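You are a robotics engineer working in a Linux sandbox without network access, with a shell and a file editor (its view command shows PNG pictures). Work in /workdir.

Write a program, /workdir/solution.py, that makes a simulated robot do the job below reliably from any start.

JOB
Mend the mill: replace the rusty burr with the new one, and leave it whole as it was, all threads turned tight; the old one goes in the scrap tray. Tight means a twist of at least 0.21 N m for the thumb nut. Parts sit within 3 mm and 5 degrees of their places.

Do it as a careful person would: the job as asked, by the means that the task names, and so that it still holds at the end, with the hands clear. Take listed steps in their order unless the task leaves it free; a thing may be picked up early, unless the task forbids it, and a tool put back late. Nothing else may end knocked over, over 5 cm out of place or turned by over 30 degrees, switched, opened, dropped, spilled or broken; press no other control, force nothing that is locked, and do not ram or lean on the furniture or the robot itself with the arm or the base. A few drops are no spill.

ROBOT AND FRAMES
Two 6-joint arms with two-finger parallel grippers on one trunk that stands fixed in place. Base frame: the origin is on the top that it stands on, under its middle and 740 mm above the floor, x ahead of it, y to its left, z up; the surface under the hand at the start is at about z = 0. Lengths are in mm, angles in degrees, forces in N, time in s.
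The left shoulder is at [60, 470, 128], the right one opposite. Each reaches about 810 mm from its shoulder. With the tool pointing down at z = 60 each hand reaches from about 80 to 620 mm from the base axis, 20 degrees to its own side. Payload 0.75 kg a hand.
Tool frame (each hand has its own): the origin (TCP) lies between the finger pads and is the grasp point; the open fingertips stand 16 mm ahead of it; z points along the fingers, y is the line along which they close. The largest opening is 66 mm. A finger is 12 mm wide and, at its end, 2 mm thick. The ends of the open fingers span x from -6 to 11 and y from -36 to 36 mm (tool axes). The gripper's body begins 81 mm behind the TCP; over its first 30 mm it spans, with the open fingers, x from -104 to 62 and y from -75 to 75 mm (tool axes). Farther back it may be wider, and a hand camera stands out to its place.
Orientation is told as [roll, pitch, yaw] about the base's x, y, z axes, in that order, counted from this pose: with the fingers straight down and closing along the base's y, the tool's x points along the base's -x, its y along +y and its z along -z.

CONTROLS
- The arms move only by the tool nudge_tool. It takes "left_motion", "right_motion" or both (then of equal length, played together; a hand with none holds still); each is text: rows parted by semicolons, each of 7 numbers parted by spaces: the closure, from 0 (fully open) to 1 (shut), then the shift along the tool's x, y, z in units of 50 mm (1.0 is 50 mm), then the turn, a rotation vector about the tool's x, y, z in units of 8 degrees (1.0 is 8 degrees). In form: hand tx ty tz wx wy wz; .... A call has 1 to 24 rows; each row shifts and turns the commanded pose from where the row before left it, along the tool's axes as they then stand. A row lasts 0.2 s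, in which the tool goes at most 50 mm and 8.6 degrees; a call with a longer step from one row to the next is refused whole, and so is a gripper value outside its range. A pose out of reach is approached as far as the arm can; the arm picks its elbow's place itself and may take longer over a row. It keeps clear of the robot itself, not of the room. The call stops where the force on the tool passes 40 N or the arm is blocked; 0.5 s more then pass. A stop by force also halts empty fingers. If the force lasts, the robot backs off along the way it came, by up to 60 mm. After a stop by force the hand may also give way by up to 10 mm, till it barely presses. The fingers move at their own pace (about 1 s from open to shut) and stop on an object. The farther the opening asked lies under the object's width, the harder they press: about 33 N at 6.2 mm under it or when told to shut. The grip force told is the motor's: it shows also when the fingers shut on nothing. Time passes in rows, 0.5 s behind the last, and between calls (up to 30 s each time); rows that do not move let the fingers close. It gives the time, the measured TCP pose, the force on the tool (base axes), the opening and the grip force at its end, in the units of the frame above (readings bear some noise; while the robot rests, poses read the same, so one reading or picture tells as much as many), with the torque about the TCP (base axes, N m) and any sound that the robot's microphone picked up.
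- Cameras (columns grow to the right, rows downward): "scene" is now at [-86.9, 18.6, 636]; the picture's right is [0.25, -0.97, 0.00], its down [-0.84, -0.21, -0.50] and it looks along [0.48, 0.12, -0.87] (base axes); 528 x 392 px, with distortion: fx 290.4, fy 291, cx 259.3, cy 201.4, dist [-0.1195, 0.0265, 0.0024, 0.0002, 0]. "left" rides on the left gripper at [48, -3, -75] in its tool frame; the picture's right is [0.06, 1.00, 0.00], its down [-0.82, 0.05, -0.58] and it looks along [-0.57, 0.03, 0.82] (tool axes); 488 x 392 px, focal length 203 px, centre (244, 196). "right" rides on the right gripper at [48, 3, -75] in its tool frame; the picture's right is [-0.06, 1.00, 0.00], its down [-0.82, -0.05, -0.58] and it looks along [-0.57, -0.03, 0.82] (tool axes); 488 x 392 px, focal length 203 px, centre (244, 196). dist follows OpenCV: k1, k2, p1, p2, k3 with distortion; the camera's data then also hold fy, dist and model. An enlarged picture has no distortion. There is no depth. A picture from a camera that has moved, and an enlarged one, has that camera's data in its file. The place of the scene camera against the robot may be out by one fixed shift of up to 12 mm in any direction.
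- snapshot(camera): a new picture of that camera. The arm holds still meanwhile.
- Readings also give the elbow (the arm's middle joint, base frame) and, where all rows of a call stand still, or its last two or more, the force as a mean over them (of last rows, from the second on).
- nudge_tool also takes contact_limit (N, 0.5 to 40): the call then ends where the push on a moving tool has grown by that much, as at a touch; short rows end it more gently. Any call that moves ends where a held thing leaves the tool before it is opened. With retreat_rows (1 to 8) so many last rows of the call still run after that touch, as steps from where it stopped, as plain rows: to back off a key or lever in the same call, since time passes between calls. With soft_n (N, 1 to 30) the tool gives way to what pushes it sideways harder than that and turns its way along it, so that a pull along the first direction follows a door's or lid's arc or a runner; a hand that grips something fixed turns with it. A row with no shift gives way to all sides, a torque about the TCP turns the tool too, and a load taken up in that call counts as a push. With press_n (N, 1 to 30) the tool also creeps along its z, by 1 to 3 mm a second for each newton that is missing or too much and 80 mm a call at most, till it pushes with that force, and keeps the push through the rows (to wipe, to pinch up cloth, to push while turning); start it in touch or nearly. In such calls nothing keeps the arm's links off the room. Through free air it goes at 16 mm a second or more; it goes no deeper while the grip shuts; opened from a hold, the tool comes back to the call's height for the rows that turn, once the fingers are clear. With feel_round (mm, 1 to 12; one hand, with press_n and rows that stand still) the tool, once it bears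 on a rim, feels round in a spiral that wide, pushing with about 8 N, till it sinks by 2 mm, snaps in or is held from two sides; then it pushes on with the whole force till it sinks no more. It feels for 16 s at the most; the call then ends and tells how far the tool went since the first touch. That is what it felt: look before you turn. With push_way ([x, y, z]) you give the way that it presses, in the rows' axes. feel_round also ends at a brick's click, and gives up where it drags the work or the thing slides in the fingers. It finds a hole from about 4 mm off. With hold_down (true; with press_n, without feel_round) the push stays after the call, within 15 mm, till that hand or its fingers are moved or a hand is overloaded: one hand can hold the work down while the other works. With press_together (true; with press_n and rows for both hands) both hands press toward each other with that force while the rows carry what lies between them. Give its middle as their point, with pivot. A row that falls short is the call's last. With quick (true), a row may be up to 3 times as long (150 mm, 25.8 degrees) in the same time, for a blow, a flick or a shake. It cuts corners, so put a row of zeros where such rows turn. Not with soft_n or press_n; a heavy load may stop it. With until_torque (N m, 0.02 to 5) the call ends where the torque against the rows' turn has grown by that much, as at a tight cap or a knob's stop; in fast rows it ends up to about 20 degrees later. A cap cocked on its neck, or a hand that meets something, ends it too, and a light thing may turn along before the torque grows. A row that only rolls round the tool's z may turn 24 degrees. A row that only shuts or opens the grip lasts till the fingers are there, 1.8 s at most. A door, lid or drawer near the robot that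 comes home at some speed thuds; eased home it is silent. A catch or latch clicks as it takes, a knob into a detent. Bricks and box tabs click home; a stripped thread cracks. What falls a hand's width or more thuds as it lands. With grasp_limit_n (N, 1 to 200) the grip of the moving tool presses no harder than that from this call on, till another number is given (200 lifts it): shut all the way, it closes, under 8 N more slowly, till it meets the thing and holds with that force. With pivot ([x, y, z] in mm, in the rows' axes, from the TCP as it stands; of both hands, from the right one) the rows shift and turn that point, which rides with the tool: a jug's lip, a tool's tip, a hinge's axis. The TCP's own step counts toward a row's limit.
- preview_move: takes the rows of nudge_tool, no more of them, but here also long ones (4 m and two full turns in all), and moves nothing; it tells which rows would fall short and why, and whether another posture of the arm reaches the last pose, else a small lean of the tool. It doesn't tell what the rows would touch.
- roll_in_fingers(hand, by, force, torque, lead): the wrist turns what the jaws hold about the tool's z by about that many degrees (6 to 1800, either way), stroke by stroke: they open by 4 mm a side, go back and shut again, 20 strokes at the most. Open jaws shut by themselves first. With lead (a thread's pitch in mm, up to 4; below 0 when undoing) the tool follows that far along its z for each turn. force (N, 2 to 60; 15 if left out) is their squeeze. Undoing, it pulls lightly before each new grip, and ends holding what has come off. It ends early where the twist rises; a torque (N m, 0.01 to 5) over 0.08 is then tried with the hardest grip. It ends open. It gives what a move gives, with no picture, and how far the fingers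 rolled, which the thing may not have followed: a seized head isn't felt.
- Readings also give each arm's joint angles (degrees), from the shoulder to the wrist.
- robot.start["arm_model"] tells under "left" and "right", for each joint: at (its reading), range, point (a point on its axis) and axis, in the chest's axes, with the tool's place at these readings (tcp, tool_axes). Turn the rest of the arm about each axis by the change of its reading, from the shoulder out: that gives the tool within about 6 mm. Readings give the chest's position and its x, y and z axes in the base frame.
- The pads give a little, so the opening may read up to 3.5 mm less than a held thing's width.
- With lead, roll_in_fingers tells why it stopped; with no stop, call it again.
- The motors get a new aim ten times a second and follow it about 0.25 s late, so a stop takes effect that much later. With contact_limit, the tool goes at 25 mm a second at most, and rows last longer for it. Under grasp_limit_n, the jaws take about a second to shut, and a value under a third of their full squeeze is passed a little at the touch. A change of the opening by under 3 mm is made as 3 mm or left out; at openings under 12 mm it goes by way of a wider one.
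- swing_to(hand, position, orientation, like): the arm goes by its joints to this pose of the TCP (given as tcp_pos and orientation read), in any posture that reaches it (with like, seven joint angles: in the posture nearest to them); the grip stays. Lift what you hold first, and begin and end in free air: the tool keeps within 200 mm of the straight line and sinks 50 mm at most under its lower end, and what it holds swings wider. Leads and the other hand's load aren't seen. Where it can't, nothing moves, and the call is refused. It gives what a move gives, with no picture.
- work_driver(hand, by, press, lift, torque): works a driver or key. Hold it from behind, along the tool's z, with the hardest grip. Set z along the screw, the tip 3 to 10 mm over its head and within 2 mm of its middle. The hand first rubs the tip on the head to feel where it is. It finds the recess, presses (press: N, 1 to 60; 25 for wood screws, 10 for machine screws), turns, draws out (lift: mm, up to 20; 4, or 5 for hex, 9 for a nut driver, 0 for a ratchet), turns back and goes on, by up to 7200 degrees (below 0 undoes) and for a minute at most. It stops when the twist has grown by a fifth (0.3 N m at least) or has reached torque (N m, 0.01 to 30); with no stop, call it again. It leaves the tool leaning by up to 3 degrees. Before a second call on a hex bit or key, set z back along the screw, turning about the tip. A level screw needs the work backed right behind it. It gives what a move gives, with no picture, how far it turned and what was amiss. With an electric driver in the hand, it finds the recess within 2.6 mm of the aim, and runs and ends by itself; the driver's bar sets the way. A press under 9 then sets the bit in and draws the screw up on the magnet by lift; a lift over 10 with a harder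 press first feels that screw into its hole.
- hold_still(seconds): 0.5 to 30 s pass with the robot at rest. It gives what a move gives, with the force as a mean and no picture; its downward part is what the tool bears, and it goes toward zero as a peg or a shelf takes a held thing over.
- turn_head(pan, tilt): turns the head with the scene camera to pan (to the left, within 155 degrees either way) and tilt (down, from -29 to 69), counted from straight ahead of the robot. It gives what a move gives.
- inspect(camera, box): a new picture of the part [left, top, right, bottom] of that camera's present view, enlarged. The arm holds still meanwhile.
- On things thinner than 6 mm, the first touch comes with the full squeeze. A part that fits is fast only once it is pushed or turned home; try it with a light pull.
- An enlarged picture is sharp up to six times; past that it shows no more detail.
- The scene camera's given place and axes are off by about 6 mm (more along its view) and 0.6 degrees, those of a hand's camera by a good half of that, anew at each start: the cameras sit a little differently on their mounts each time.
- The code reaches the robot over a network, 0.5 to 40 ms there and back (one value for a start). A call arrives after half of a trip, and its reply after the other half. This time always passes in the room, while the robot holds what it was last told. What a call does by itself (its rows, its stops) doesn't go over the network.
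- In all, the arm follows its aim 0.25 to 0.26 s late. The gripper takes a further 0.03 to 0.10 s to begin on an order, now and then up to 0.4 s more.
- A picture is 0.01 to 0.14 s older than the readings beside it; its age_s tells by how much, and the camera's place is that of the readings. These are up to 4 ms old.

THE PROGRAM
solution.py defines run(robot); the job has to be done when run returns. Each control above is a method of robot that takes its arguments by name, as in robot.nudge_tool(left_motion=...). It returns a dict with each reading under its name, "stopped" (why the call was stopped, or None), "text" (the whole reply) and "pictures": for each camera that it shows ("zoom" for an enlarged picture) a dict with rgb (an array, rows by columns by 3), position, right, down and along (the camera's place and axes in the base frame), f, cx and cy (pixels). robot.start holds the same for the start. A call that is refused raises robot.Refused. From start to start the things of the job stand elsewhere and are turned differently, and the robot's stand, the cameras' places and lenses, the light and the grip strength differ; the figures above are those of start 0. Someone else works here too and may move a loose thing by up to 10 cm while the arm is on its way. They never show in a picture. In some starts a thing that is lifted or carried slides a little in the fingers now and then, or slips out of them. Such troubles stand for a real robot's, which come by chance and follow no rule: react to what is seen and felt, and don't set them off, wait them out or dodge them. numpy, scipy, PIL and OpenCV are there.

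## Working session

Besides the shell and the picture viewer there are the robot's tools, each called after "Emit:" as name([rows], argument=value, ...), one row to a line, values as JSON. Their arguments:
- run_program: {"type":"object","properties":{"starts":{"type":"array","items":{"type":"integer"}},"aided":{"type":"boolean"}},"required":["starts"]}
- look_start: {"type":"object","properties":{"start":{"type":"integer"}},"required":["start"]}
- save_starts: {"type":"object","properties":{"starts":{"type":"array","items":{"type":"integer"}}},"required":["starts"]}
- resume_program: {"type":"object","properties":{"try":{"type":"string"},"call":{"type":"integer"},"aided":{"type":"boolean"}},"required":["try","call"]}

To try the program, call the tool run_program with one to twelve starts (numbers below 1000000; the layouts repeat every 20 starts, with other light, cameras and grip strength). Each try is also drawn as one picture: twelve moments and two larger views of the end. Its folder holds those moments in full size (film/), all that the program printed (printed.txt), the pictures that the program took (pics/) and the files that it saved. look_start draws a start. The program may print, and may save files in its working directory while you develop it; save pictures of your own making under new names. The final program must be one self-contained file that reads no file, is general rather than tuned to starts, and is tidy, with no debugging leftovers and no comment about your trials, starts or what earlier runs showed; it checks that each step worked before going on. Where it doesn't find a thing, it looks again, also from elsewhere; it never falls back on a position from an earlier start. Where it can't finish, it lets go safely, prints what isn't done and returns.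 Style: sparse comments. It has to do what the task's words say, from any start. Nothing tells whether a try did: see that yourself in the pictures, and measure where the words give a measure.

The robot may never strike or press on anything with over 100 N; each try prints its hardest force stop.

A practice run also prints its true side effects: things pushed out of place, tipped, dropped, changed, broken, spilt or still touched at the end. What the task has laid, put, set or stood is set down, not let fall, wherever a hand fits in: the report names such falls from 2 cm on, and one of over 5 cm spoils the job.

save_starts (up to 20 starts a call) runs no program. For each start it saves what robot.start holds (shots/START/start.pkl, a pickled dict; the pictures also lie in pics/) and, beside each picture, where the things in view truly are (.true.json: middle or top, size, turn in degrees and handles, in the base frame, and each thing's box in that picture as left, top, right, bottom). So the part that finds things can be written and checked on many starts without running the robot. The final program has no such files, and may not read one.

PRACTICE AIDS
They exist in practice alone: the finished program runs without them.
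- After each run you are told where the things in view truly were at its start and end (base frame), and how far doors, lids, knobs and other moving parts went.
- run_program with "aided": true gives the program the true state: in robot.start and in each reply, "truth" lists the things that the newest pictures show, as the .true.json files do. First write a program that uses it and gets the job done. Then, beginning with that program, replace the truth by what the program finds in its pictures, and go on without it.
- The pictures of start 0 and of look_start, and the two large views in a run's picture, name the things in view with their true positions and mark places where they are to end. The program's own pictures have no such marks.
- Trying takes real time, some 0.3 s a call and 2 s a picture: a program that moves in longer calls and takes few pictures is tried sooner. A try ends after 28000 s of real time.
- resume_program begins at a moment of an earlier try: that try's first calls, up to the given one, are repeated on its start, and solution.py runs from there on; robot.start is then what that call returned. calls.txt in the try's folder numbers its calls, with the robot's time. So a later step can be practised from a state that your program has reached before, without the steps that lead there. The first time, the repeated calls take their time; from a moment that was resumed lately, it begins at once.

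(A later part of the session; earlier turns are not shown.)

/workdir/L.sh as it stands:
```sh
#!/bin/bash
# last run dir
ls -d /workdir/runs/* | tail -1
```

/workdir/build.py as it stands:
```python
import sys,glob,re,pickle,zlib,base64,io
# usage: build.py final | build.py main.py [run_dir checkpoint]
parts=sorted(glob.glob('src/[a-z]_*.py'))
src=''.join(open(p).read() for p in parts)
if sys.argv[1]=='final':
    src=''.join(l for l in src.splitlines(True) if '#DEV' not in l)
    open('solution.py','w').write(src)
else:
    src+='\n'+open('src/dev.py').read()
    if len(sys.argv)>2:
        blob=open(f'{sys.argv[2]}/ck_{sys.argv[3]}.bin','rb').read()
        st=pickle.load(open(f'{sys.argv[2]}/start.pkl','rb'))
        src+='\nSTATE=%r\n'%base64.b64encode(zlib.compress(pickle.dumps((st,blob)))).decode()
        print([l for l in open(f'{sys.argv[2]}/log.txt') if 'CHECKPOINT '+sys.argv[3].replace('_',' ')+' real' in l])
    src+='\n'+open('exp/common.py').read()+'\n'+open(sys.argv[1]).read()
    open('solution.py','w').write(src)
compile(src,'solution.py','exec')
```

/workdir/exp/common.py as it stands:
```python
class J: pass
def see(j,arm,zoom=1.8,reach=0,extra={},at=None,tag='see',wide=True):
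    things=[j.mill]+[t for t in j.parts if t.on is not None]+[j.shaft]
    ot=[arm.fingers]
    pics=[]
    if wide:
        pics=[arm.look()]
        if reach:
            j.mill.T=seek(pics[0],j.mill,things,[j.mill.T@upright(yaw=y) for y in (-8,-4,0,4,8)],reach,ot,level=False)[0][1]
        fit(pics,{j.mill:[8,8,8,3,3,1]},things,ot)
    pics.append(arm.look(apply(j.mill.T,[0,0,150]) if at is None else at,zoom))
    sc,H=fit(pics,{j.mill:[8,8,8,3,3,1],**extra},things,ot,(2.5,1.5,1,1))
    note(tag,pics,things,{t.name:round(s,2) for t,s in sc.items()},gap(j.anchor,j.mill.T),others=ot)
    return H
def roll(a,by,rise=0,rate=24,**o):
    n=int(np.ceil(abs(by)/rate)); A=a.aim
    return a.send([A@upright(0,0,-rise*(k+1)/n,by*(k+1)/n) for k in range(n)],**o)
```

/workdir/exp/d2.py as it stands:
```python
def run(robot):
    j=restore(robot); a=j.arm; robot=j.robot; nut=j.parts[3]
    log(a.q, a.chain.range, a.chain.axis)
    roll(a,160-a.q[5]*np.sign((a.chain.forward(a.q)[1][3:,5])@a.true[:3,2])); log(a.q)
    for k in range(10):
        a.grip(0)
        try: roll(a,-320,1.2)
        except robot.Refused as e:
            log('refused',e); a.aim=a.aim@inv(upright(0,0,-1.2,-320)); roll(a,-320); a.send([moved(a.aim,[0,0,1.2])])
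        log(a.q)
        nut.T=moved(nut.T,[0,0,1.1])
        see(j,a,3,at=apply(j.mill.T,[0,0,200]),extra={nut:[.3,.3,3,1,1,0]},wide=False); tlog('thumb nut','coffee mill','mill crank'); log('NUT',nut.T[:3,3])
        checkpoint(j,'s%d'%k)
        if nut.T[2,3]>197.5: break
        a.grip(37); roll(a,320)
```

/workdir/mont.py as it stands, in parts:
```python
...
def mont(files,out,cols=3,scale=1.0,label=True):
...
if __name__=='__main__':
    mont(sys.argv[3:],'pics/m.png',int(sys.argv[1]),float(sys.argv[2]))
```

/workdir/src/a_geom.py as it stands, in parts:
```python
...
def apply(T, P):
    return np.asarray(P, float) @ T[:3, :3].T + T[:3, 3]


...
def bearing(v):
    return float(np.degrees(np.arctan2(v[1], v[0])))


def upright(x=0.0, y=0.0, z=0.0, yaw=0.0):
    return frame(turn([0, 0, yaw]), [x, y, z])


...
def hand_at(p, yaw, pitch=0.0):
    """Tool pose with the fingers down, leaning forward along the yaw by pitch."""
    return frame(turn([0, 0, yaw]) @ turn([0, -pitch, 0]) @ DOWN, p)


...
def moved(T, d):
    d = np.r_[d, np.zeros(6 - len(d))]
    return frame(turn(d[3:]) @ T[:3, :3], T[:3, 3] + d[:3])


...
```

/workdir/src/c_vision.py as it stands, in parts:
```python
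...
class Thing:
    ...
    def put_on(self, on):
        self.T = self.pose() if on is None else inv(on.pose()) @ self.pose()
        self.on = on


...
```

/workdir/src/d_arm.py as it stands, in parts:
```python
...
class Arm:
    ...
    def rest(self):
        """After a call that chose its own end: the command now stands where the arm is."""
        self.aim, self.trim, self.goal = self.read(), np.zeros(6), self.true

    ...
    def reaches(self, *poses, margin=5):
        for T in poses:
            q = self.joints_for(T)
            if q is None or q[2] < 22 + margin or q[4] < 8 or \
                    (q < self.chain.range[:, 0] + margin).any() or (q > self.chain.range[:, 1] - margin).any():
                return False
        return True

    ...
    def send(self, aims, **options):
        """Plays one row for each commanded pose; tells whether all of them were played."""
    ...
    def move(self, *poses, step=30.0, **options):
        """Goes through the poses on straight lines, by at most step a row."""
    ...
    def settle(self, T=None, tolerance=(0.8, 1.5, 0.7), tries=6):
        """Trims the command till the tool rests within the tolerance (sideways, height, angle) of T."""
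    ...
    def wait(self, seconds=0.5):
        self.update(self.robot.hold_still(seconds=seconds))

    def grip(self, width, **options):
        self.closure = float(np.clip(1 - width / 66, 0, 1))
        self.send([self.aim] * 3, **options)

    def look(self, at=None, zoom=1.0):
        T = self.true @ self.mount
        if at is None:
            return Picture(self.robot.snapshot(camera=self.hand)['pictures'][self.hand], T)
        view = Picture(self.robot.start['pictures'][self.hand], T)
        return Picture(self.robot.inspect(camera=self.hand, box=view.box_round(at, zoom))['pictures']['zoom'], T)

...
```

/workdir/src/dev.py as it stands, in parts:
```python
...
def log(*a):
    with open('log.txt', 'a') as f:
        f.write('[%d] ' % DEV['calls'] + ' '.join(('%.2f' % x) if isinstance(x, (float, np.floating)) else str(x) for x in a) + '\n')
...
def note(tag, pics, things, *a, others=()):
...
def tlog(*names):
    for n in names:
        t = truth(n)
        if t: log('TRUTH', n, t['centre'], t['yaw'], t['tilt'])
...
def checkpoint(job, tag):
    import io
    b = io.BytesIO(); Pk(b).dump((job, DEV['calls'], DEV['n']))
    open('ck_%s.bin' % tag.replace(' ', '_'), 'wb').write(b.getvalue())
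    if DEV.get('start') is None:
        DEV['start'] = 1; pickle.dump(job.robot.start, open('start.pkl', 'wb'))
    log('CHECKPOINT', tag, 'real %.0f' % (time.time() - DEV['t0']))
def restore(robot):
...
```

```bash
cd /workdir; cat >> exp/common.py <<'EOF'
def shots(j,a,at,zooms,tag,things=None):
    a.wait()
    pics=[a.look()]+[a.look(at,z) for z in zooms]
    note(tag,pics,things or [j.mill,j.shaft]+j.parts,others=[a.fingers])
    return pics
def mill_at(j,p,yaw,pitch=0):
    return hand_at(apply(j.anchor,p),yaw,pitch)
def up(T,dz): return moved(T,[0,0,dz])
EOF
cat > exp/d3.py <<'EOF'
def run(robot):
    j=restore(robot); a=j.arm; robot=j.robot; ring,hopper,crank,nut=j.parts
    j.mill.T=j.anchor; nut.put_on(a); a.rest()
    a.move(up(a.true,25),step=8); a.move(mill_at(j,[0,0,250],j.az+150),mill_at(j,[0,0,250],j.az))
    shots(j,a,apply(a.true,[0,0,20]),[3],'nutheld'); tlog('thumb nut','mill crank')
    a.move(hand_at([380,420,250],0),hand_at([380,420,60],0)); shots(j,a,apply(a.true,[0,0,20]),[3],'nutheld2',[nut]); tlog('thumb nut')
    a.move(hand_at([380,420,8],0),step=4,contact_limit=6); a.wait(); tlog('thumb nut')
    a.grip(45); nut.put_on(None); a.move(up(a.true,30),step=10); shots(j,a,apply(nut.T,[0,0,8]),[3],'nutdown',[nut]); tlog('thumb nut')
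    a.grip(66); a.move(hand_at([380,420,260],0))
    checkpoint(j,'nutdown')
    yaw=bearing(j.anchor[:3,0]); j.yaw=yaw
    for k,(p,y,pitch) in enumerate([([0,30,250],yaw+90,0),([10,-40,235],yaw+90,30),([-20,0,240],yaw,0),([-45,0,215],yaw,35),([10,40,235],yaw-90,20)]):
        T=mill_at(j,p,y,pitch)
        if not a.reaches(T): log('skip',k); continue
        a.move(up(T,20),T); shots(j,a,apply(j.anchor,[25,0,190]),[1.8],'crank%d'%k); note('z',[a.look(apply(j.anchor,[0,0,190]),5)],[j.shaft])
        a.move(up(T,30))
    a.grip(40); a.move(mill_at(j,[0,0,230],yaw)); a.settle(mill_at(j,[0,0,195],yaw),tries=2); shots(j,a,apply(j.anchor,[0,0,188]),[3],'athub')
    checkpoint(j,'athub')
    a.grip(0); shots(j,a,apply(j.anchor,[0,0,188]),[3],'hubgrip'); tlog('mill crank'); crank.put_on(a)
    a.rest(); a.move(up(a.true,30),step=3); shots(j,a,apply(j.anchor,[0,0,200]),[3],'crankup'); tlog('mill crank','coffee mill')
    checkpoint(j,'crankup')
EOF
python3 build.py exp/d3.py runs/010_start0 s7
```

```text
['[72] CHECKPOINT s7 real 130\n']
```

Emit:
resume_program(try="010_start0", call=72, aided=true)

```text
start 0: the program ran to its end; ended at 160 s after 64 calls; force stops 0; side effects: mill nut is still touched; picture: runs/011_start0/film.png
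truly, at the start (base frame, mm): coffee mill middle [216.0, 131.0, 99.0], turned -82.0 degrees; new burr middle [223.0, 348.0, 23.0], turned 4.0 degrees; ring burr middle [216.0, 131.0, 110.0], turned -82.0 degrees; bean hopper middle [216.0, 131.0, 145.0], turned -82.0 degrees; mill crank middle [222.0, 89.0, 196.0], turned -82.0 degrees; thumb nut middle [216.0, 131.0, 196.0], turned -82.0 degrees; rusty burr middle [216.0, 131.0, 111.0], turned -82.0 degrees; mill scrap top [301.0, -48.0, 4.0], turned -77.0 degrees; small yellow t-shirt middle [298.0, -461.0, 32.0], its own corners (two of the hem, then the upper outer ends) [[219.0, -465.0, 1.0], [291.0, -457.0, 1.0], [347.0, -559.0, 1.0], [243.0, -384.0, 1.0]], the middle of its top edge [382.0, -484.0, 5.0], 21% lying open; spare part board middle [252.0, 314.0, 5.0], turned -102.0 degrees; coffee mill leaflet middle [548.0, 131.0, 133.0], turned -95.0 degrees
truly, at the end (base frame, mm): coffee mill middle [216.0, 131.0, 99.0], turned -82.0 degrees; new burr middle [223.0, 348.0, 23.0], turned 4.0 degrees; ring burr middle [216.0, 131.0, 110.0], turned -82.0 degrees; bean hopper middle [216.0, 131.0, 145.0], turned -82.0 degrees; mill crank middle [222.0, 88.0, 193.0], turned -82.0 degrees; thumb nut middle [215.0, 132.0, 228.0], turned -45.0 degrees; rusty burr middle [216.0, 131.0, 111.0], turned -82.0 degrees; mill scrap top [301.0, -48.0, 4.0], turned -77.0 degrees; spare part board middle [252.0, 314.0, 5.0], turned -102.0 degrees; small yellow t-shirt middle [298.0, -461.0, 32.0], its own corners (two of the hem, then the upper outer ends) [[219.0, -465.0, 1.0], [291.0, -457.0, 1.0], [347.0, -559.0, 1.0], [243.0, -384.0, 1.0]], the middle of its top edge [382.0, -484.0, 5.0], 21% lying open; scrap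 tray middle [301.0, -48.0, 12.0], turned -77.0 degrees; coffee mill leaflet middle [548.0, 131.0, 133.0], turned -95.0 degrees
```

```bash
cd /workdir; cut -c1-230 runs/011_start0/log.txt | head -70
```

```text
[73]    . l 100.80 [215.59 130.64 244.99] [ 3.  -1.4 97.2] F [ 1.1 -2.   1.8] T [ 0.1   0.07 -0.03] w 0.00 25.40 stopped in row 4 (left hand): the held thing left the tool; the commanded pose is now the measured one stopped in row
[74]    . l 105.30 [215.98 131.53 249.89] [ -2.3   3.3 -59.7] F [-1.6  2.4 -1.2] T [-0.01  0.    0.04] w 0.00 26.10 
[75]    . l 106.30 [216.08 131.43 249.89] [ -2.3   3.3 -59.7] F [-0.8  2.  -1.6] T [-0.06  0.02  0.03] w 0.00 26.00 
[77] NOTE 15 nutheld
[77] TRUTH thumb nut [216.0, 131.0, 202.0] -45.00 0
[77] TRUTH mill crank [222.0, 88.0, 193.0] -82.00 5
[78]    . l 110.50 [381.73 419.2   61.65] [-2.1  3.6  6.7] F [1.2 0.2 3.1] T [ 0.04  0.17 -0.09] w 0.00 26.00 
[79]    . l 111.50 [381.73 419.51  61.25] [-2.1  3.6  6.7] F [1.3 0.  2.3] T [ 0.06  0.2  -0.06] w 0.00 26.20 
[81] NOTE 16 nutheld2
[82]    . l 115.00 [380.68 416.8   13.55] [-2.2  3.6  6.9] F [2.1 0.2 1.8] T [-0.06 -0.28  0.01] w 0.00 25.80 stopped in row 13 (left hand): the force on the tool changed by as much as was asked; the commanded pose now lies on the
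[83]    . l 116.10 [380.69 416.78  13.56] [-2.1  3.6  7. ] F [1.8 0.4 0.4] T [-0.1  -0.2   0.06] w 0.00 25.80 
[84]    . l 117.80 [380.39 415.33  13.86] [-2.1  3.6  7.3] F [ 2.4 -0.3  0.1] T [-0.03 -0.21  0.09] w 44.90 0.10 
[85]    . l 119.10 [375.53 416.34  37.49] [-1.8  4.8  7.2] F [ 0.1  1.  -5.6] T [-0.06 -0.23  0.02] w 44.90 0.00 
[86]    . l 120.10 [375.73 416.34  37.78] [-1.8  4.8  7.2] F [ 0.2 -0.4 -4.6] T [-0.06 -0.23  0.04] w 44.90 0.10 
[88] NOTE 17 nutdown
[89]    . l 121.50 [375.44 415.85  38.36] [-1.8  4.9  7.2] F [-0.1  0.4 -4.8] T [-0.06 -0.25  0.07] w 66.00 0.10 
[90]    . l 123.60 [379.29 419.94 254.5 ] [-1.7  4.7  5.4] F [-2.4  0.6 -4.3] T [-0.09 -0.19 -0.03] w 66.00 0.10 
[90] CHECKPOINT nutdown real 117
[91]    . l 126.50 [245.55 134.7  249.12] [ 2.8  3.2 13.1] F [-0.2 -1.1  3.9] T [ 0.21  0.09 -0.01] w 66.00 0.20 
[92]    . l 127.60 [245.35 135.01 246.59] [ 3.   3.2 13.1] F [ 1.1 -1.2  3.7] T [ 0.23  0.11 -0.03] w 66.00 0.00 
[94] NOTE 18 crank0
[95] NOTE 19 z
[96]    . l 128.60 [245.25 134.07 274.35] [ 3.1  3.2 13.2] F [-4.   6.6 -5.3] T [-0.19 -0.18  0.04] w 66.00 0.20 
[97]    . l 130.10 [175.4  114.23 231.86] [  2.1 -28.1  14.1] F [ 0.5 -4.4  3.4] T [0.21 0.12 0.1 ] w 66.00 0.20 
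[98]    . l 131.10 [175.58 114.62 231.07] [  2.1 -28.2  14.1] F [-0.1 -3.3  3.3] T [0.23 0.11 0.11] w 66.00 0.10 
[100] NOTE 20 crank1
[101] NOTE 21 z
[102]    . l 132.00 [175.55 114.48 256.77] [  2.5 -28.1  13.5] F [-0.5  3.9 -4.3] T [-0.19  0.06 -0.09] w 66.00 0.00 
[103]    . l 135.20 [214.74 151.65 240.28] [ -2.7   2.9 -76.5] F [ 1.4 -1.3  3.7] T [0.24 0.01 0.01] w 66.00 0.10 
[104]    . l 136.20 [214.74 151.65 240.18] [ -2.7   2.9 -76.5] F [-0.7 -0.2  0.2] T [-0.05 -0.09  0.02] w 66.00 0.10 
[106] NOTE 22 crank2
[107] NOTE 23 z
[108]    . l 137.20 [213.15 154.4  265.93] [ -2.8   3.2 -76.6] F [-3.4  6.6 -4.6] T [-0.16 -0.18  0.  ] w 66.00 0.00 
[109]    . l 138.90 [210.89 175.01 212.04] [ -7.7 -32.2 -73.8] F [ 2.6 -4.6  3. ] T [ 0.18  0.1  -0.1 ] w 66.00 0.10 
[110]    . l 139.90 [210.78 175.12 211.56] [ -7.7 -32.3 -73.7] F [ 3.2 -4.4  1.8] T [ 0.2   0.09 -0.09] w 66.00 0.10 
[112] NOTE 24 crank3
[113] NOTE 25 z
[114]    . l 140.80 [210.27 176.51 235.66] [ -7.8 -31.8 -73.7] F [ 0.5 -0.1 -4.2] T [-0.17 -0.08  0.06] w 66.00 0.10 
[115]    . l 143.90 [257.64 126.61 236.09] [  -3.8  -23.3 -166. ] F [0.4 0.1 3. ] T [ 0.1   0.21 -0.08] w 66.00 0.00 
[116]    . l 144.90 [257.63 126.62 235.38] [  -3.9  -23.3 -166. ] F [ 2.5 -1.4  3.6] T [ 0.13  0.22 -0.07] w 66.00 0.10 
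[118] NOTE 26 crank4
[119] NOTE 27 z
[120]    . l 145.70 [257.84 128.37 261.53] [  -4.2  -23.  -166.3] F [-6.5  6.8 -4.3] T [-0.1  -0.17  0.07] w 66.00 0.00 
[121]    . l 147.20 [257.32 128.25 262.02] [  -4.1  -23.1 -166.5] F [-5.1  6.9 -5.3] T [-0.12 -0.21  0.12] w 40.10 0.00 
[122]    . l 150.20 [218.29 126.95 225.36] [ -3.3   3.4 -76.6] F [ 2.  -5.7  1.2] T [-0.26 -0.03  0.01] w 40.10 0.10 
[123]    . l 151.70 [216.46 130.37 189.68] [ -3.3   4.  -76.3] F [ 3.6 -6.2  2.7] T [0.18 0.17 0.  ] w 40.10 0.10 
[124]    . l 152.40 [216.47 130.65 191.56] [ -3.1   3.2 -76.3] F [ 3.4 -7.   1.5] T [ 0.19  0.05 -0.06] w 40.10 0.10 
[125]    . l 153.20 [216.29 130.53 195.15] [ -3.    2.3 -76.3] F [ 3.8 -7.4  2.7] T [ 0.21  0.11 -0.02] w 40.10 0.00 
[126]    . l 154.20 [216.19 130.63 195.15] [ -3.    2.3 -76.3] F [ 3.5 -7.1  2.3] T [0.19 0.1  0.  ] w 40.10 0.10 
[128] NOTE 28 athub
[128] CHECKPOINT athub real 148
[129]    . l 155.80 [215.89 130.54 195.15] [ -3.1   2.2 -76.3] F [ 3.2 -6.4  0.5] T [ 0.26  0.08 -0.01] w 22.40 32.90 
[130]    . l 156.80 [215.89 130.54 195.15] [ -3.1   2.2 -76.3] F [ 3.4 -6.8 -0.4] T [ 0.34  0.1  -0.02] w 22.40 33.10 
[132] NOTE 29 hubgrip
[132] TRUTH mill crank [222.0, 88.0, 193.0] -82.00 5
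[133]    . l 159.40 [215.25 131.01 221.13] [ -3.3   2.7 -76.6] F [ 0.   0.3 -6. ] T [-0.22 -0.12  0.05] w 22.40 33.00 
[134]    . l 160.40 [215.25 131.   221.57] [ -3.2   2.6 -76.6] F [ 0.4  0.2 -4.3] T [-0.27 -0.08  0.06] w 22.40 32.40 
[136] NOTE 30 crankup
[136] TRUTH mill crank [222.0, 88.0, 193.0] -82.00 5
[136] TRUTH coffee mill [216.0, 131.0, 99.0] -82.00 0
[136] CHECKPOINT crankup real 161
```

View /workdir/runs/011_start0/film.png

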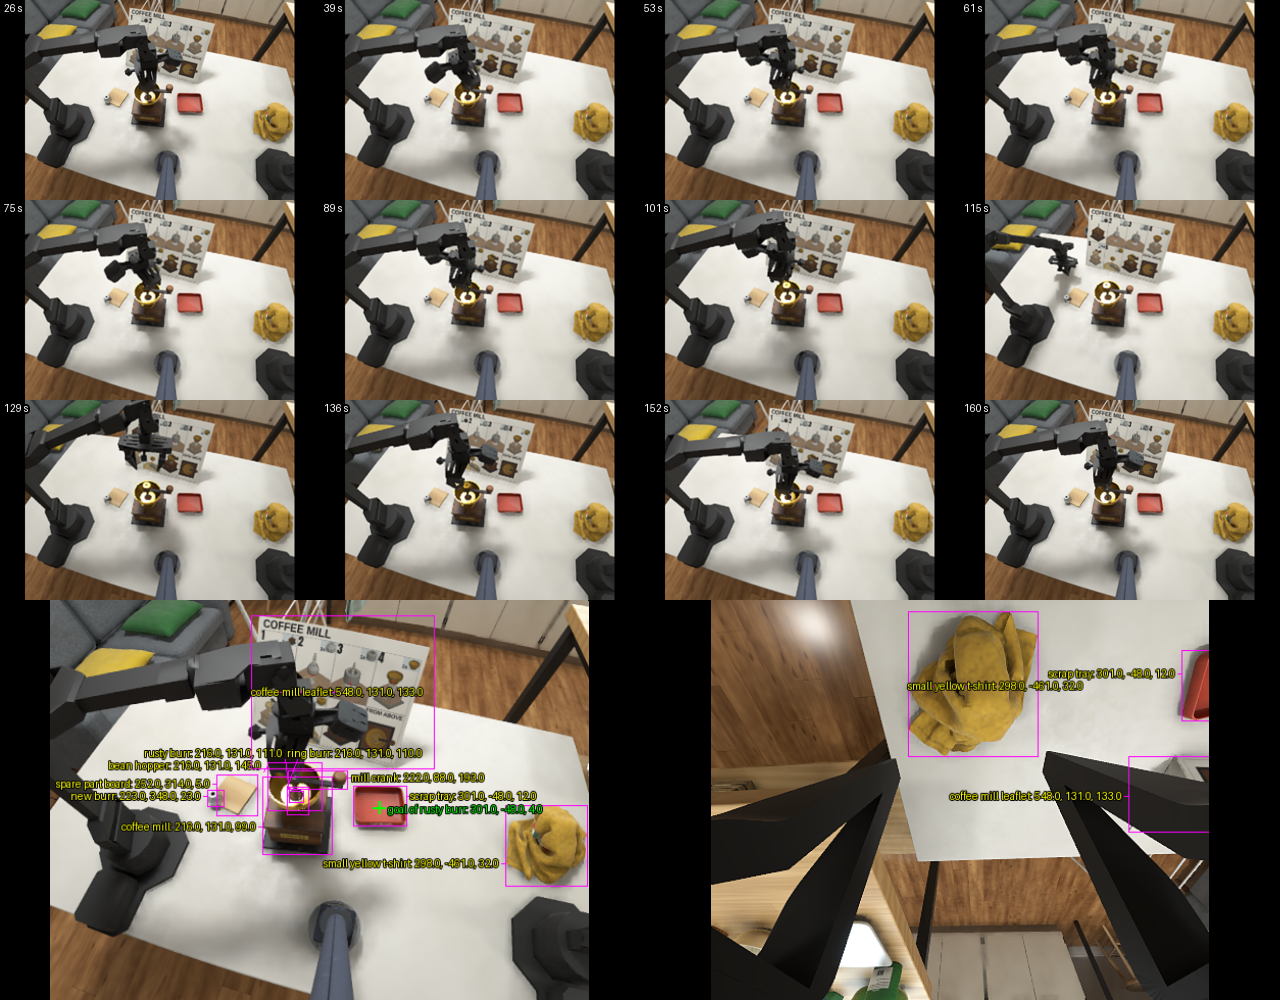

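```bash
cd /workdir; cat > raw.py <<'EOF'
import sys,pickle,cv2,numpy as np
from mont import mont
# raw.py cols scale run n:k ...
run=sys.argv[3]; fs=[]
for a in sys.argv[4:]:
    if '/' in a: run=a; continue
    n,k=a.split(':'); r=pickle.load(open('%s/n%03d.pkl'%(run,int(n)),'rb'))
    im=cv2.imdecode(r['pics'][int(k)]['jpg'],1)[:,:,::-1]
    f='pics/r%s_%s_%s.png'%(n,k,r['tag'].replace(' ','_')); cv2.imwrite(f,im); fs.append(f)
mont(fs,'pics/m.png',int(sys.argv[1]),float(sys.argv[2]))
EOF
cat mont.py; python3 raw.py 3 1 runs/010_start0 7:0 13:0 14:0 runs/011_start0 15:1 19:0 21:0 25:0 30:1 20:1; grep -n "stopped in row 4" runs/011_start0/log.txt
```

```text
import sys,cv2,numpy as np
def mont(files,out,cols=3,scale=1.0,label=True):
    ims=[cv2.imread(f) if isinstance(f,str) else f for f in files]
    ims=[cv2.resize(i,None,fx=scale,fy=scale,interpolation=cv2.INTER_AREA if scale<1 else cv2.INTER_CUBIC) for i in ims]
    h=max(i.shape[0] for i in ims);w=max(i.shape[1] for i in ims)
    rows=(len(ims)+cols-1)//cols
    M=np.zeros((rows*h,cols*w,3),np.uint8)
    for k,i in enumerate(ims):
        if label and isinstance(files[k],str): cv2.putText(i,files[k].split('/')[-1][:-4],(3,14),0,0.5,(255,0,255),1)
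        M[k//cols*h:k//cols*h+i.shape[0],k%cols*w:k%cols*w+i.shape[1]]=i
    cv2.imwrite(out,M)
if __name__=='__main__':
    mont(sys.argv[3:],'pics/m.png',int(sys.argv[1]),float(sys.argv[2]))
1:[73]    . l 100.80 [215.59 130.64 244.99] [ 3.  -1.4 97.2] F [ 1.1 -2.   1.8] T [ 0.1   0.07 -0.03] w 0.00 25.40 stopped in row 4 (left hand): the held thing left the tool; the commanded pose is now the measured one stopped in row 4 (left hand): the held thing left the tool; the commanded pose is now the measured one
```

View /workdir/pics/m.png

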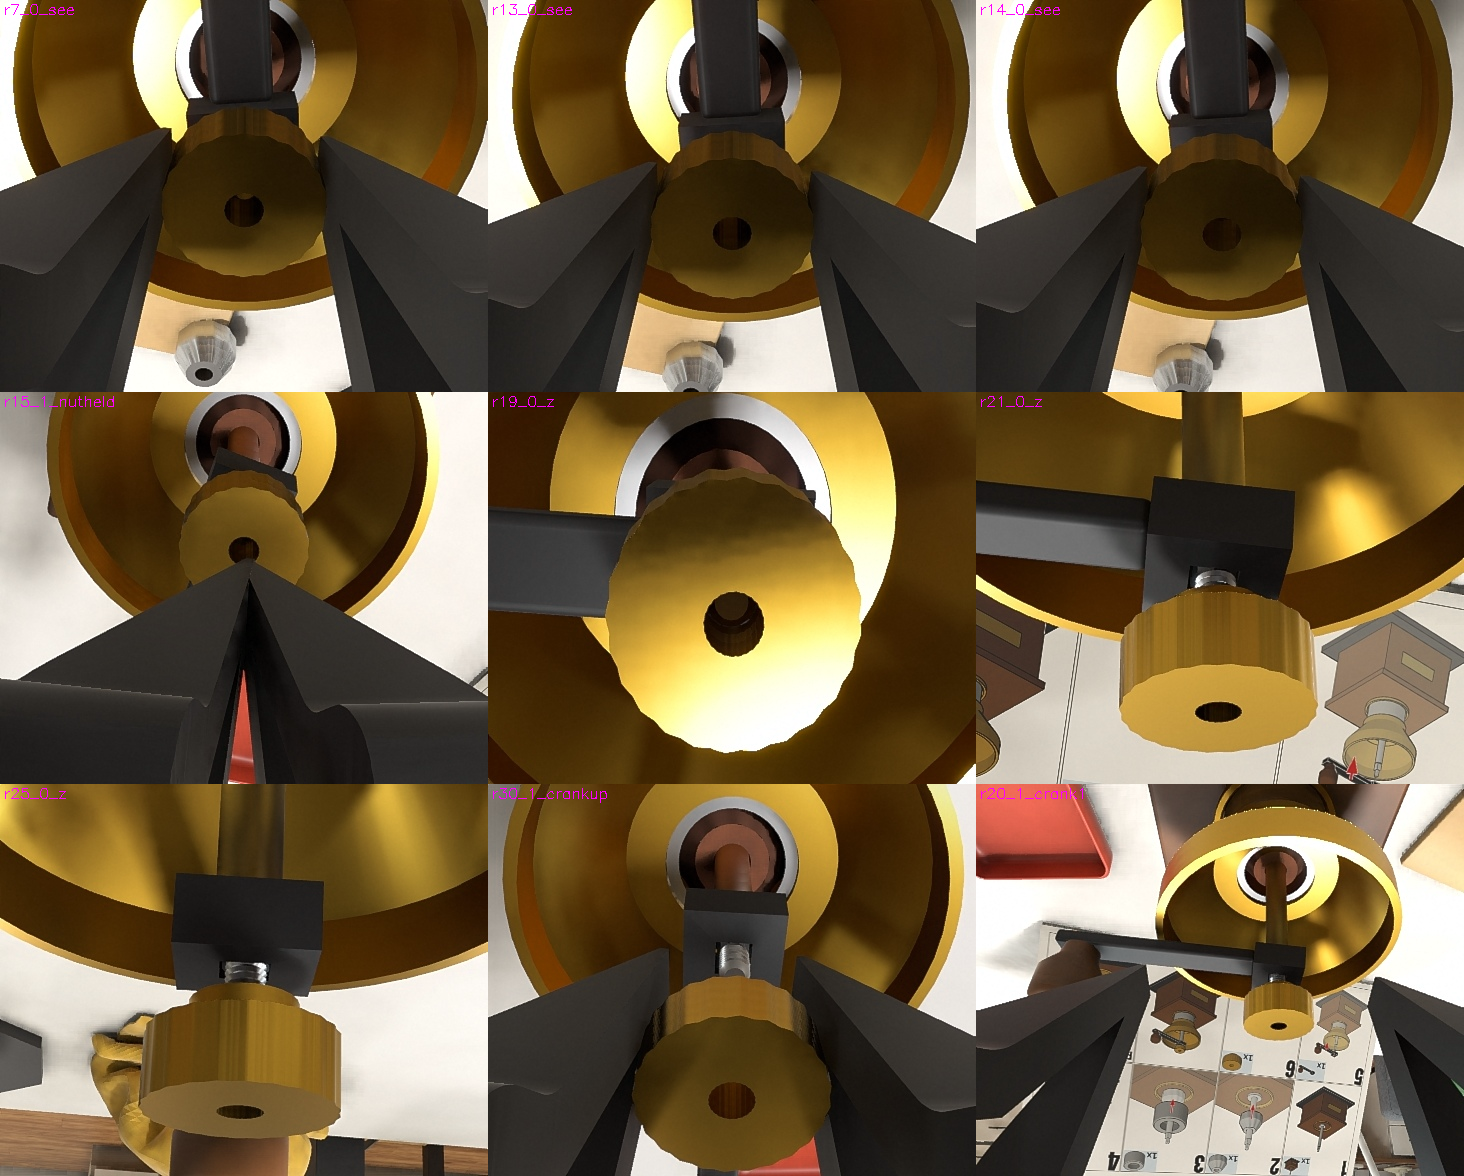

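```bash
cd /workdir; cat > exp/d4.py <<'EOF'
def run(robot):
    j=restore(robot); a=j.arm; robot=j.robot; ring,hopper,crank,nut=j.parts
    j.mill.T=j.anchor; nut.put_on(a); 
    for k in range(8):
        a.send([up(a.aim,1.5),up(a.aim,3)])
        note('lift',[a.look(apply(a.true,[0,0,15]),3)],[nut]); tlog('thumb nut')
EOF
python3 build.py exp/d4.py runs/010_start0 s7
```

```text
['[72] CHECKPOINT s7 real 130\n']
```

Emit:
resume_program(try="010_start0", call=72, aided=true)

```text
start 0: the program ran to its end; ended at 107 s after 16 calls; force stops 0; side effects: none; picture: runs/012_start0/film.png
truly, at the start (base frame, mm): coffee mill middle [216.0, 131.0, 99.0], turned -82.0 degrees; new burr middle [223.0, 348.0, 23.0], turned 4.0 degrees; ring burr middle [216.0, 131.0, 110.0], turned -82.0 degrees; bean hopper middle [216.0, 131.0, 145.0], turned -82.0 degrees; mill crank middle [222.0, 89.0, 196.0], turned -82.0 degrees; thumb nut middle [216.0, 131.0, 196.0], turned -82.0 degrees; rusty burr middle [216.0, 131.0, 111.0], turned -82.0 degrees; mill scrap top [301.0, -48.0, 4.0], turned -77.0 degrees; small yellow t-shirt middle [298.0, -461.0, 32.0], its own corners (two of the hem, then the upper outer ends) [[219.0, -465.0, 1.0], [291.0, -457.0, 1.0], [347.0, -559.0, 1.0], [243.0, -384.0, 1.0]], the middle of its top edge [382.0, -484.0, 5.0], 21% lying open; spare part board middle [252.0, 314.0, 5.0], turned -102.0 degrees; coffee mill leaflet middle [548.0, 131.0, 133.0], turned -95.0 degrees
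truly, at the end (base frame, mm): coffee mill middle [216.0, 131.0, 99.0], turned -82.0 degrees; new burr middle [223.0, 348.0, 23.0], turned 4.0 degrees; ring burr middle [216.0, 131.0, 110.0], turned -82.0 degrees; bean hopper middle [216.0, 131.0, 145.0], turned -82.0 degrees; mill crank middle [222.0, 88.0, 193.0], turned -82.0 degrees; thumb nut middle [216.0, 131.0, 202.0], turned -46.0 degrees; rusty burr middle [216.0, 131.0, 111.0], turned -82.0 degrees; mill scrap top [301.0, -48.0, 4.0], turned -77.0 degrees; small yellow t-shirt middle [298.0, -461.0, 32.0], its own corners (two of the hem, then the upper outer ends) [[219.0, -465.0, 1.0], [291.0, -457.0, 1.0], [347.0, -559.0, 1.0], [243.0, -384.0, 1.0]], the middle of its top edge [382.0, -484.0, 5.0], 21% lying open; spare part board middle [252.0, 314.0, 5.0], turned -102.0 degrees; scrap tray middle [301.0, -48.0, 12.0], turned -77.0 degrees; coffee mill leaflet middle [548.0, 131.0, 133.0], turned -95.0 degrees
```

```bash
cd /workdir; cut -c1-230 $(./L.sh)/log.txt | head -70
```

```text
[73]    . l 99.80 [215.87 130.49 222.75] [ 3.1 -1.5 97.1] F [-2.1  5.2 -4.7] T [-0.23 -0.08 -0.02] w 26.50 33.00 
[74] NOTE 15 lift
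[74] TRUTH thumb nut [216.0, 131.0, 206.0] -42.00 1
[75]    . l 100.70 [215.98 130.58 224.24] [ 3.1 -1.6 97.1] F [-2.4  4.  -4.3] T [-0.19 -0.12  0.03] w 26.50 33.30 
[76] NOTE 16 lift
[76] TRUTH thumb nut [215.0, 132.0, 208.0] -42.00 1
[77]    . l 101.70 [215.47 130.56 226.84] [ 3.1 -1.6 97.2] F [-1.3  4.1 -5.1] T [-0.23 -0.09  0.01] w 26.50 32.70 
[78] NOTE 17 lift
[78] TRUTH thumb nut [215.0, 131.0, 211.0] -42.00 1
[79]    . l 102.60 [215.05 129.72 230.55] [ 3.1 -1.5 97.2] F [-1.9  4.5 -4.9] T [-0.24 -0.14 -0.05] w 26.50 33.20 
[80] NOTE 18 lift
[80] TRUTH thumb nut [215.0, 131.0, 214.0] -42.00 1
[81]    . l 104.20 [215.55 129.29 235.1 ] [ 3.  -1.3 97.2] F [ 1.5 -1.6  1.4] T [0.03 0.   0.01] w 0.00 25.60 stopped in row 2 (left hand): the held thing left the tool; the commanded pose is now the measured one stopped in row 2 
[82] NOTE 19 lift
[82] TRUTH thumb nut [216.0, 131.0, 202.0] -46.00 0
[83]    . l 105.20 [215.15 129.77 237.19] [ 3.  -1.4 97.1] F [-2.3  3.9 -4.7] T [-0.22 -0.11  0.03] w 0.00 26.00 
[84] NOTE 20 lift
[84] TRUTH thumb nut [216.0, 131.0, 202.0] -46.00 0
[85]    . l 106.10 [215.26 129.46 240.52] [ 3.  -1.2 97.1] F [-2.8  5.4 -5. ] T [-0.2  -0.12 -0.03] w 0.00 26.10 
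[86] NOTE 21 lift
[86] TRUTH thumb nut [216.0, 131.0, 202.0] -46.00 0
[87]    . l 107.10 [214.75 129.93 243.09] [ 3.  -1.4 97.2] F [-3.1  6.  -5. ] T [-0.24 -0.12  0.05] w 0.00 25.20 
[88] NOTE 22 lift
[88] TRUTH thumb nut [216.0, 131.0, 202.0] -46.00 0
```

```bash
cd /workdir; python3 raw.py 3 0.8 runs/012_start0 15:0 16:0 17:0 18:0 19:0 20:0
```

```text
(no output)
```

View /workdir/pics/m.png

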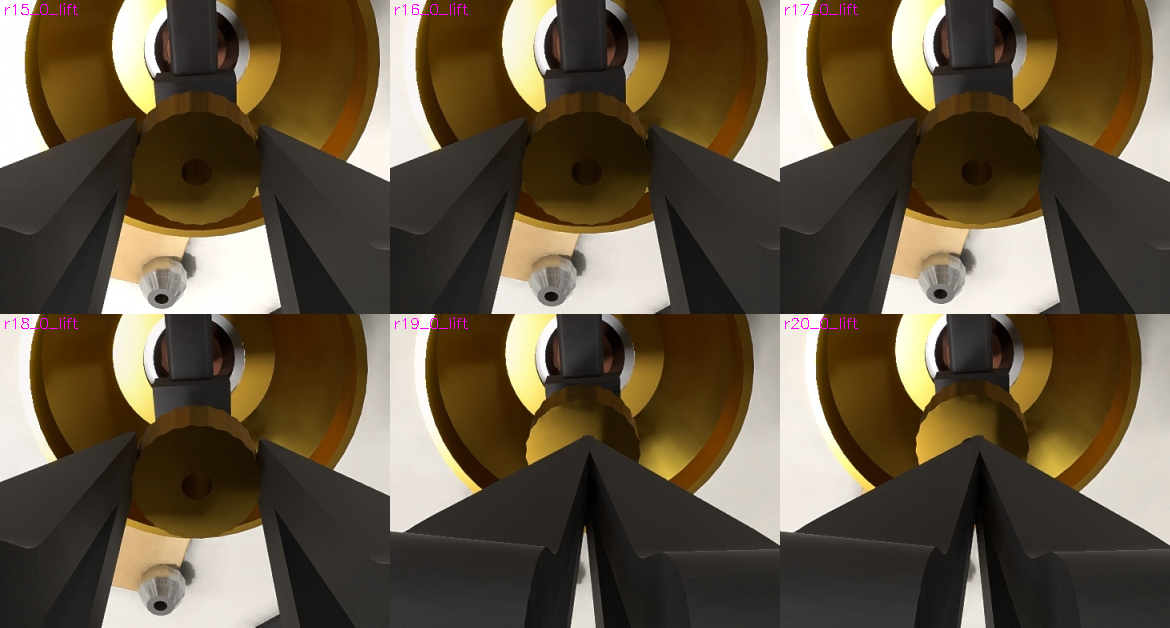

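```bash
cd /workdir; cat > exp/d3.py <<'EOF'
def run(robot):
    j=restore(robot); a=j.arm; robot=j.robot; ring,hopper,crank,nut=j.parts
    j.mill.T=j.anchor; a.rest()
    a.move(up(a.true,25),step=8); a.grip(44); a.move(mill_at(j,[0,0,245],j.az+150),mill_at(j,[0,0,245],j.az))
    a.settle(mill_at(j,[0,0,210],j.az),tries=2); a.grip(0); nut.T=upright(z=194); nut.put_on(a)
    a.move(mill_at(j,[0,0,250],j.az),step=8)
    shots(j,a,apply(a.true,[0,0,20]),[3],'nutheld'); tlog('thumb nut','mill crank')
    a.move(hand_at([380,420,250],0),hand_at([380,420,60],0)); shots(j,a,apply(a.true,[0,0,20]),[3],'nutheld2',[nut]); tlog('thumb nut')
    a.move(hand_at([380,420,8],0),step=4,contact_limit=6); a.wait(); tlog('thumb nut')
    a.grip(45); nut.put_on(None); a.move(up(a.true,30),step=10); shots(j,a,apply(nut.T,[0,0,8]),[3],'nutdown',[nut]); tlog('thumb nut')
    a.grip(66); a.move(hand_at([380,420,260],0))
    checkpoint(j,'nutdown')
    yaw=bearing(j.anchor[:3,0]); j.yaw=yaw
    for k,(p,y,pitch) in enumerate([([0,10,260],yaw+90,0),([40,-40,245],yaw+90,30),([10,0,250],yaw,0),([-45,0,215],yaw,35),([30,40,245],yaw-90,20)]):
        T=mill_at(j,p,y,pitch)
        if not a.reaches(T): log('skip',k); continue
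        a.move(up(T,20),T); shots(j,a,apply(j.anchor,[25,0,190]),[1.8],'crank%d'%k); note('z',[a.look(apply(j.anchor,[0,0,190]),5)],[j.shaft])
        a.move(up(T,30))
    a.grip(40); a.move(mill_at(j,[0,0,230],yaw)); a.settle(mill_at(j,[0,0,195],yaw),tries=2); shots(j,a,apply(j.anchor,[0,0,188]),[3],'athub')
    checkpoint(j,'athub')
    a.grip(0); shots(j,a,apply(j.anchor,[0,0,188]),[3],'hubgrip'); tlog('mill crank'); crank.put_on(a)
    a.move(up(a.true,30),step=3); shots(j,a,apply(j.anchor,[0,0,200]),[3],'crankup'); tlog('mill crank','coffee mill')
    checkpoint(j,'crankup')
EOF
python3 build.py exp/d3.py runs/010_start0 s7
```

```text
['[72] CHECKPOINT s7 real 130\n']
```

Emit:
resume_program(try="010_start0", call=72, aided=true)

```text
start 0: the program ran to its end; ended at 167 s after 70 calls; force stops 0; side effects: mill crank is still touched; picture: runs/013_start0/film.png
truly, at the start (base frame, mm): coffee mill middle [216.0, 131.0, 99.0], turned -82.0 degrees; new burr middle [223.0, 348.0, 23.0], turned 4.0 degrees; ring burr middle [216.0, 131.0, 110.0], turned -82.0 degrees; bean hopper middle [216.0, 131.0, 145.0], turned -82.0 degrees; mill crank middle [222.0, 89.0, 196.0], turned -82.0 degrees; thumb nut middle [216.0, 131.0, 196.0], turned -82.0 degrees; rusty burr middle [216.0, 131.0, 111.0], turned -82.0 degrees; mill scrap top [301.0, -48.0, 4.0], turned -77.0 degrees; small yellow t-shirt middle [298.0, -461.0, 32.0], its own corners (two of the hem, then the upper outer ends) [[219.0, -465.0, 1.0], [291.0, -457.0, 1.0], [347.0, -559.0, 1.0], [243.0, -384.0, 1.0]], the middle of its top edge [382.0, -484.0, 5.0], 21% lying open; spare part board middle [252.0, 314.0, 5.0], turned -102.0 degrees; coffee mill leaflet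 middle [548.0, 131.0, 133.0], turned -95.0 degrees
truly, at the end (base frame, mm): coffee mill middle [215.0, 137.0, 99.0], turned -81.0 degrees; new burr middle [223.0, 348.0, 23.0], turned 4.0 degrees; ring burr middle [215.0, 137.0, 110.0], turned -81.0 degrees; bean hopper middle [215.0, 137.0, 145.0], turned -81.0 degrees; mill crank middle [223.0, 89.0, 222.0], turned -81.0 degrees; thumb nut middle [379.0, 418.0, 8.0], turned 24.0 degrees; rusty burr middle [215.0, 137.0, 111.0], turned -81.0 degrees; mill scrap top [301.0, -48.0, 4.0], turned -77.0 degrees; spare part board middle [252.0, 314.0, 5.0], turned -102.0 degrees; small yellow t-shirt middle [298.0, -461.0, 32.0], its own corners (two of the hem, then the upper outer ends) [[219.0, -465.0, 1.0], [291.0, -457.0, 1.0], [347.0, -559.0, 1.0], [243.0, -384.0, 1.0]], the middle of its top edge [382.0, -484.0, 5.0], 21% lying open; scrap tray middle [301.0, -48.0, 12.0], turned -77.0 degrees; coffee mill leaflet middle [548.0, 131.0, 133.0], turned -95.0 degrees
```

```bash
cd /workdir; R=$(./L.sh); cut -c1-200 $R/log.txt | grep -v "^\[\(9[6-9]\|1[01][0-9]\|12[0-5]\)\]    \."; python3 raw.py 4 0.9 $R 15:1 16:1 17:1 18:1 19:0 20:1 21:0 22:1 23:0 24:1 25:0 26:1 27:0 28:1 29:1 30:1
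```

```text
[73]    . l 100.80 [215.48 130.64 245.19] [ 3.  -1.4 97.2] F [ 1.4 -1.7  1.9] T [ 0.12  0.09 -0.03] w 0.00 25.80 stopped in row 4 (left hand): the held thing left the tool; the commanded pose is now t
[74]    . l 102.50 [215.48 130.64 245.09] [ 3.  -1.4 97.2] F [ 0.2 -0.8  0.1] T [ 0.   -0.1   0.04] w 44.20 0.10 
[75]    . l 107.00 [216.01 131.59 244.19] [ -2.5   3.2 -59.6] F [-3.1  6.1 -4.6] T [-0.2  -0.08  0.01] w 44.20 0.10 
[76]    . l 108.60 [215.66 130.88 212.48] [ -2.5   3.2 -59.6] F [ 0.8 -3.9  2.9] T [0.19 0.19 0.  ] w 44.20 0.10 
[77]    . l 109.30 [216.15 130.38 211.8 ] [ -2.5   3.1 -59.7] F [-0.5 -1.1  3.7] T [0.21 0.14 0.04] w 44.20 0.20 
[78]    . l 110.00 [216.76 131.27 210.35] [ -2.2   3.1 -60. ] F [ 1.1 -1.6  3.4] T [0.17 0.21 0.01] w 44.20 0.10 
[79]    . l 111.50 [215.84 130.76 210.21] [ -2.3   3.2 -60.1] F [-1.9  2.3  1.2] T [-0.12 -0.04  0.03] w 26.90 33.20 
[80]    . l 113.10 [215.96 130.99 239.6 ] [ -2.3   4.1 -60.5] F [-1.   0.5 -4.4] T [-0.21 -0.06  0.04] w 26.90 32.80 
[81]    . l 114.10 [215.96 130.99 240.1 ] [ -2.3   4.1 -60.5] F [-0.9  0.6 -4.4] T [-0.24 -0.06  0.02] w 26.90 32.70 
[83] NOTE 15 nutheld
[83] TRUTH thumb nut [215.0, 132.0, 232.0] -45.00 1
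[83] TRUTH mill crank [222.0, 88.0, 193.0] -82.00 5
[84]    . l 118.30 [380.25 416.97  60.15] [-1.9  3.7  6.3] F [1.4 0.6 2.1] T [ 0.06  0.22 -0.04] w 26.90 32.60 
[85]    . l 119.30 [379.94 416.95  58.75] [-1.9  3.7  6.3] F [1.4 0.  3.5] T [ 0.1   0.23 -0.04] w 26.90 33.10 
[87] NOTE 16 nutheld2
[87] TRUTH thumb nut [380.0, 417.0, 52.0] 23.00 2
[88]    . l 122.50 [379.15 417.98  14.43] [-1.7  3.9  6.9] F [-2.1  0.5 -2. ] T [-0.05 -0.26  0.05] w 26.90 33.10 stopped in row 13 (left hand): the force on the tool changed by as much as was asked; 
[89]    . l 123.50 [379.05 417.98  14.33] [-1.7  3.9  6.9] F [ 7.3 -1.   0.8] T [ 0.1   0.23 -0.06] w 26.90 32.60 
[89] TRUTH thumb nut [379.0, 418.0, 8.0] 24.00 1
[90]    . l 124.80 [378.74 417.87  13.93] [-1.7  3.9  6.9] F [ 4.5  0.  -0.4] T [ 0.1   0.26 -0.05] w 44.90 0.10 
[91]    . l 125.90 [375.38 418.78  39.13] [-1.6  4.7  6.8] F [ 0.3 -0.8 -4.9] T [-0.08 -0.21  0.03] w 44.90 0.10 
[92]    . l 127.00 [375.58 418.77  39.46] [-1.6  4.6  6.8] F [-0.3 -0.4 -4.3] T [-0.08 -0.24  0.04] w 44.90 0.10 
[94] NOTE 17 nutdown
[94] TRUTH thumb nut [379.0, 418.0, 8.0] 24.00 0
[95]    . l 128.50 [375.99 418.77  40.05] [-1.6  4.6  6.8] F [ 0.3  0.2 -3.8] T [-0.08 -0.23  0.06] w 66.00 0.00 
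[96] CHECKPOINT nutdown real 38
[100] NOTE 18 crank0
[101] NOTE 19 z
[106] NOTE 20 crank1
[107] NOTE 21 z
[112] NOTE 22 crank2
[113] NOTE 23 z
[118] NOTE 24 crank3
[119] NOTE 25 z
[124] NOTE 26 crank4
[125] NOTE 27 z
[126]    . l 152.70 [259.02 107.08 271.86] [  -3.8  -22.5 -167.1] F [-5.7  7.8 -5.1] T [-0.12 -0.18  0.07] w 66.00 0.00 
[127]    . l 154.20 [259.61 106.78 273.39] [  -4.2  -22.6 -167.3] F [-5.9  7.5 -5.6] T [-0.13 -0.16  0.1 ] w 39.80 0.00 
[128]    . l 157.20 [215.59 130.21 223.92] [ -2.9   3.7 -77. ] F [ 4.  -9.4  3.7] T [ 0.18  0.16 -0.02] w 39.80 0.00 
[129]    . l 158.70 [214.31 130.87 190.78] [ -2.8   3.5 -76.8] F [ 3.2 -5.2  3. ] T [0.2  0.12 0.01] w 39.80 0.00 
[130]    . l 159.40 [215.33 130.41 190.69] [ -3.    3.2 -76.6] F [ 1.6 -5.3 -0.6] T [ 0.19  0.   -0.07] w 39.80 0.10 
[131]    . l 160.10 [215.91 131.38 194.14] [ -3.3   2.6 -76.2] F [ 3.4 -6.6  0.5] T [ 0.24  0.01 -0.04] w 39.80 0.10 
[132]    . l 161.20 [215.92 131.38 194.26] [ -3.3   2.5 -76.2] F [ 2.5 -5.5 -0.7] T [ 0.2   0.08 -0.02] w 39.80 0.00 
[134] NOTE 28 athub
[134] CHECKPOINT athub real 70
[135]    . l 162.80 [215.89 130.66 194.71] [ -3.2   2.3 -76.2] F [ 3.2 -6.6  0.8] T [ 0.2   0.17 -0.02] w 19.40 33.20 
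[136]    . l 163.80 [215.9  130.76 194.71] [ -3.2   2.3 -76.2] F [ 3.3 -6.9  0.4] T [ 0.21  0.14 -0.02] w 19.40 33.20 
[138] NOTE 29 hubgrip
[138] TRUTH mill crank [222.0, 88.0, 193.0] -82.00 5
[139]    . l 166.40 [216.47 130.8  222.3 ] [ -3.1   2.5 -76.1] F [ 0.1  0.4 -5.2] T [-0.14 -0.13  0.01] w 19.70 33.20 
[140]    . l 167.40 [216.47 130.7  222.81] [ -3.1   2.4 -76.1] F [ 0.2  1.1 -4.6] T [-0.2  -0.15 -0.03] w 19.70 33.00 
[142] NOTE 30 crankup
[142] TRUTH mill crank [223.0, 89.0, 222.0] -81.00 3
[142] TRUTH coffee mill [215.0, 137.0, 99.0] -81.00 0
[142] CHECKPOINT crankup real 83
```

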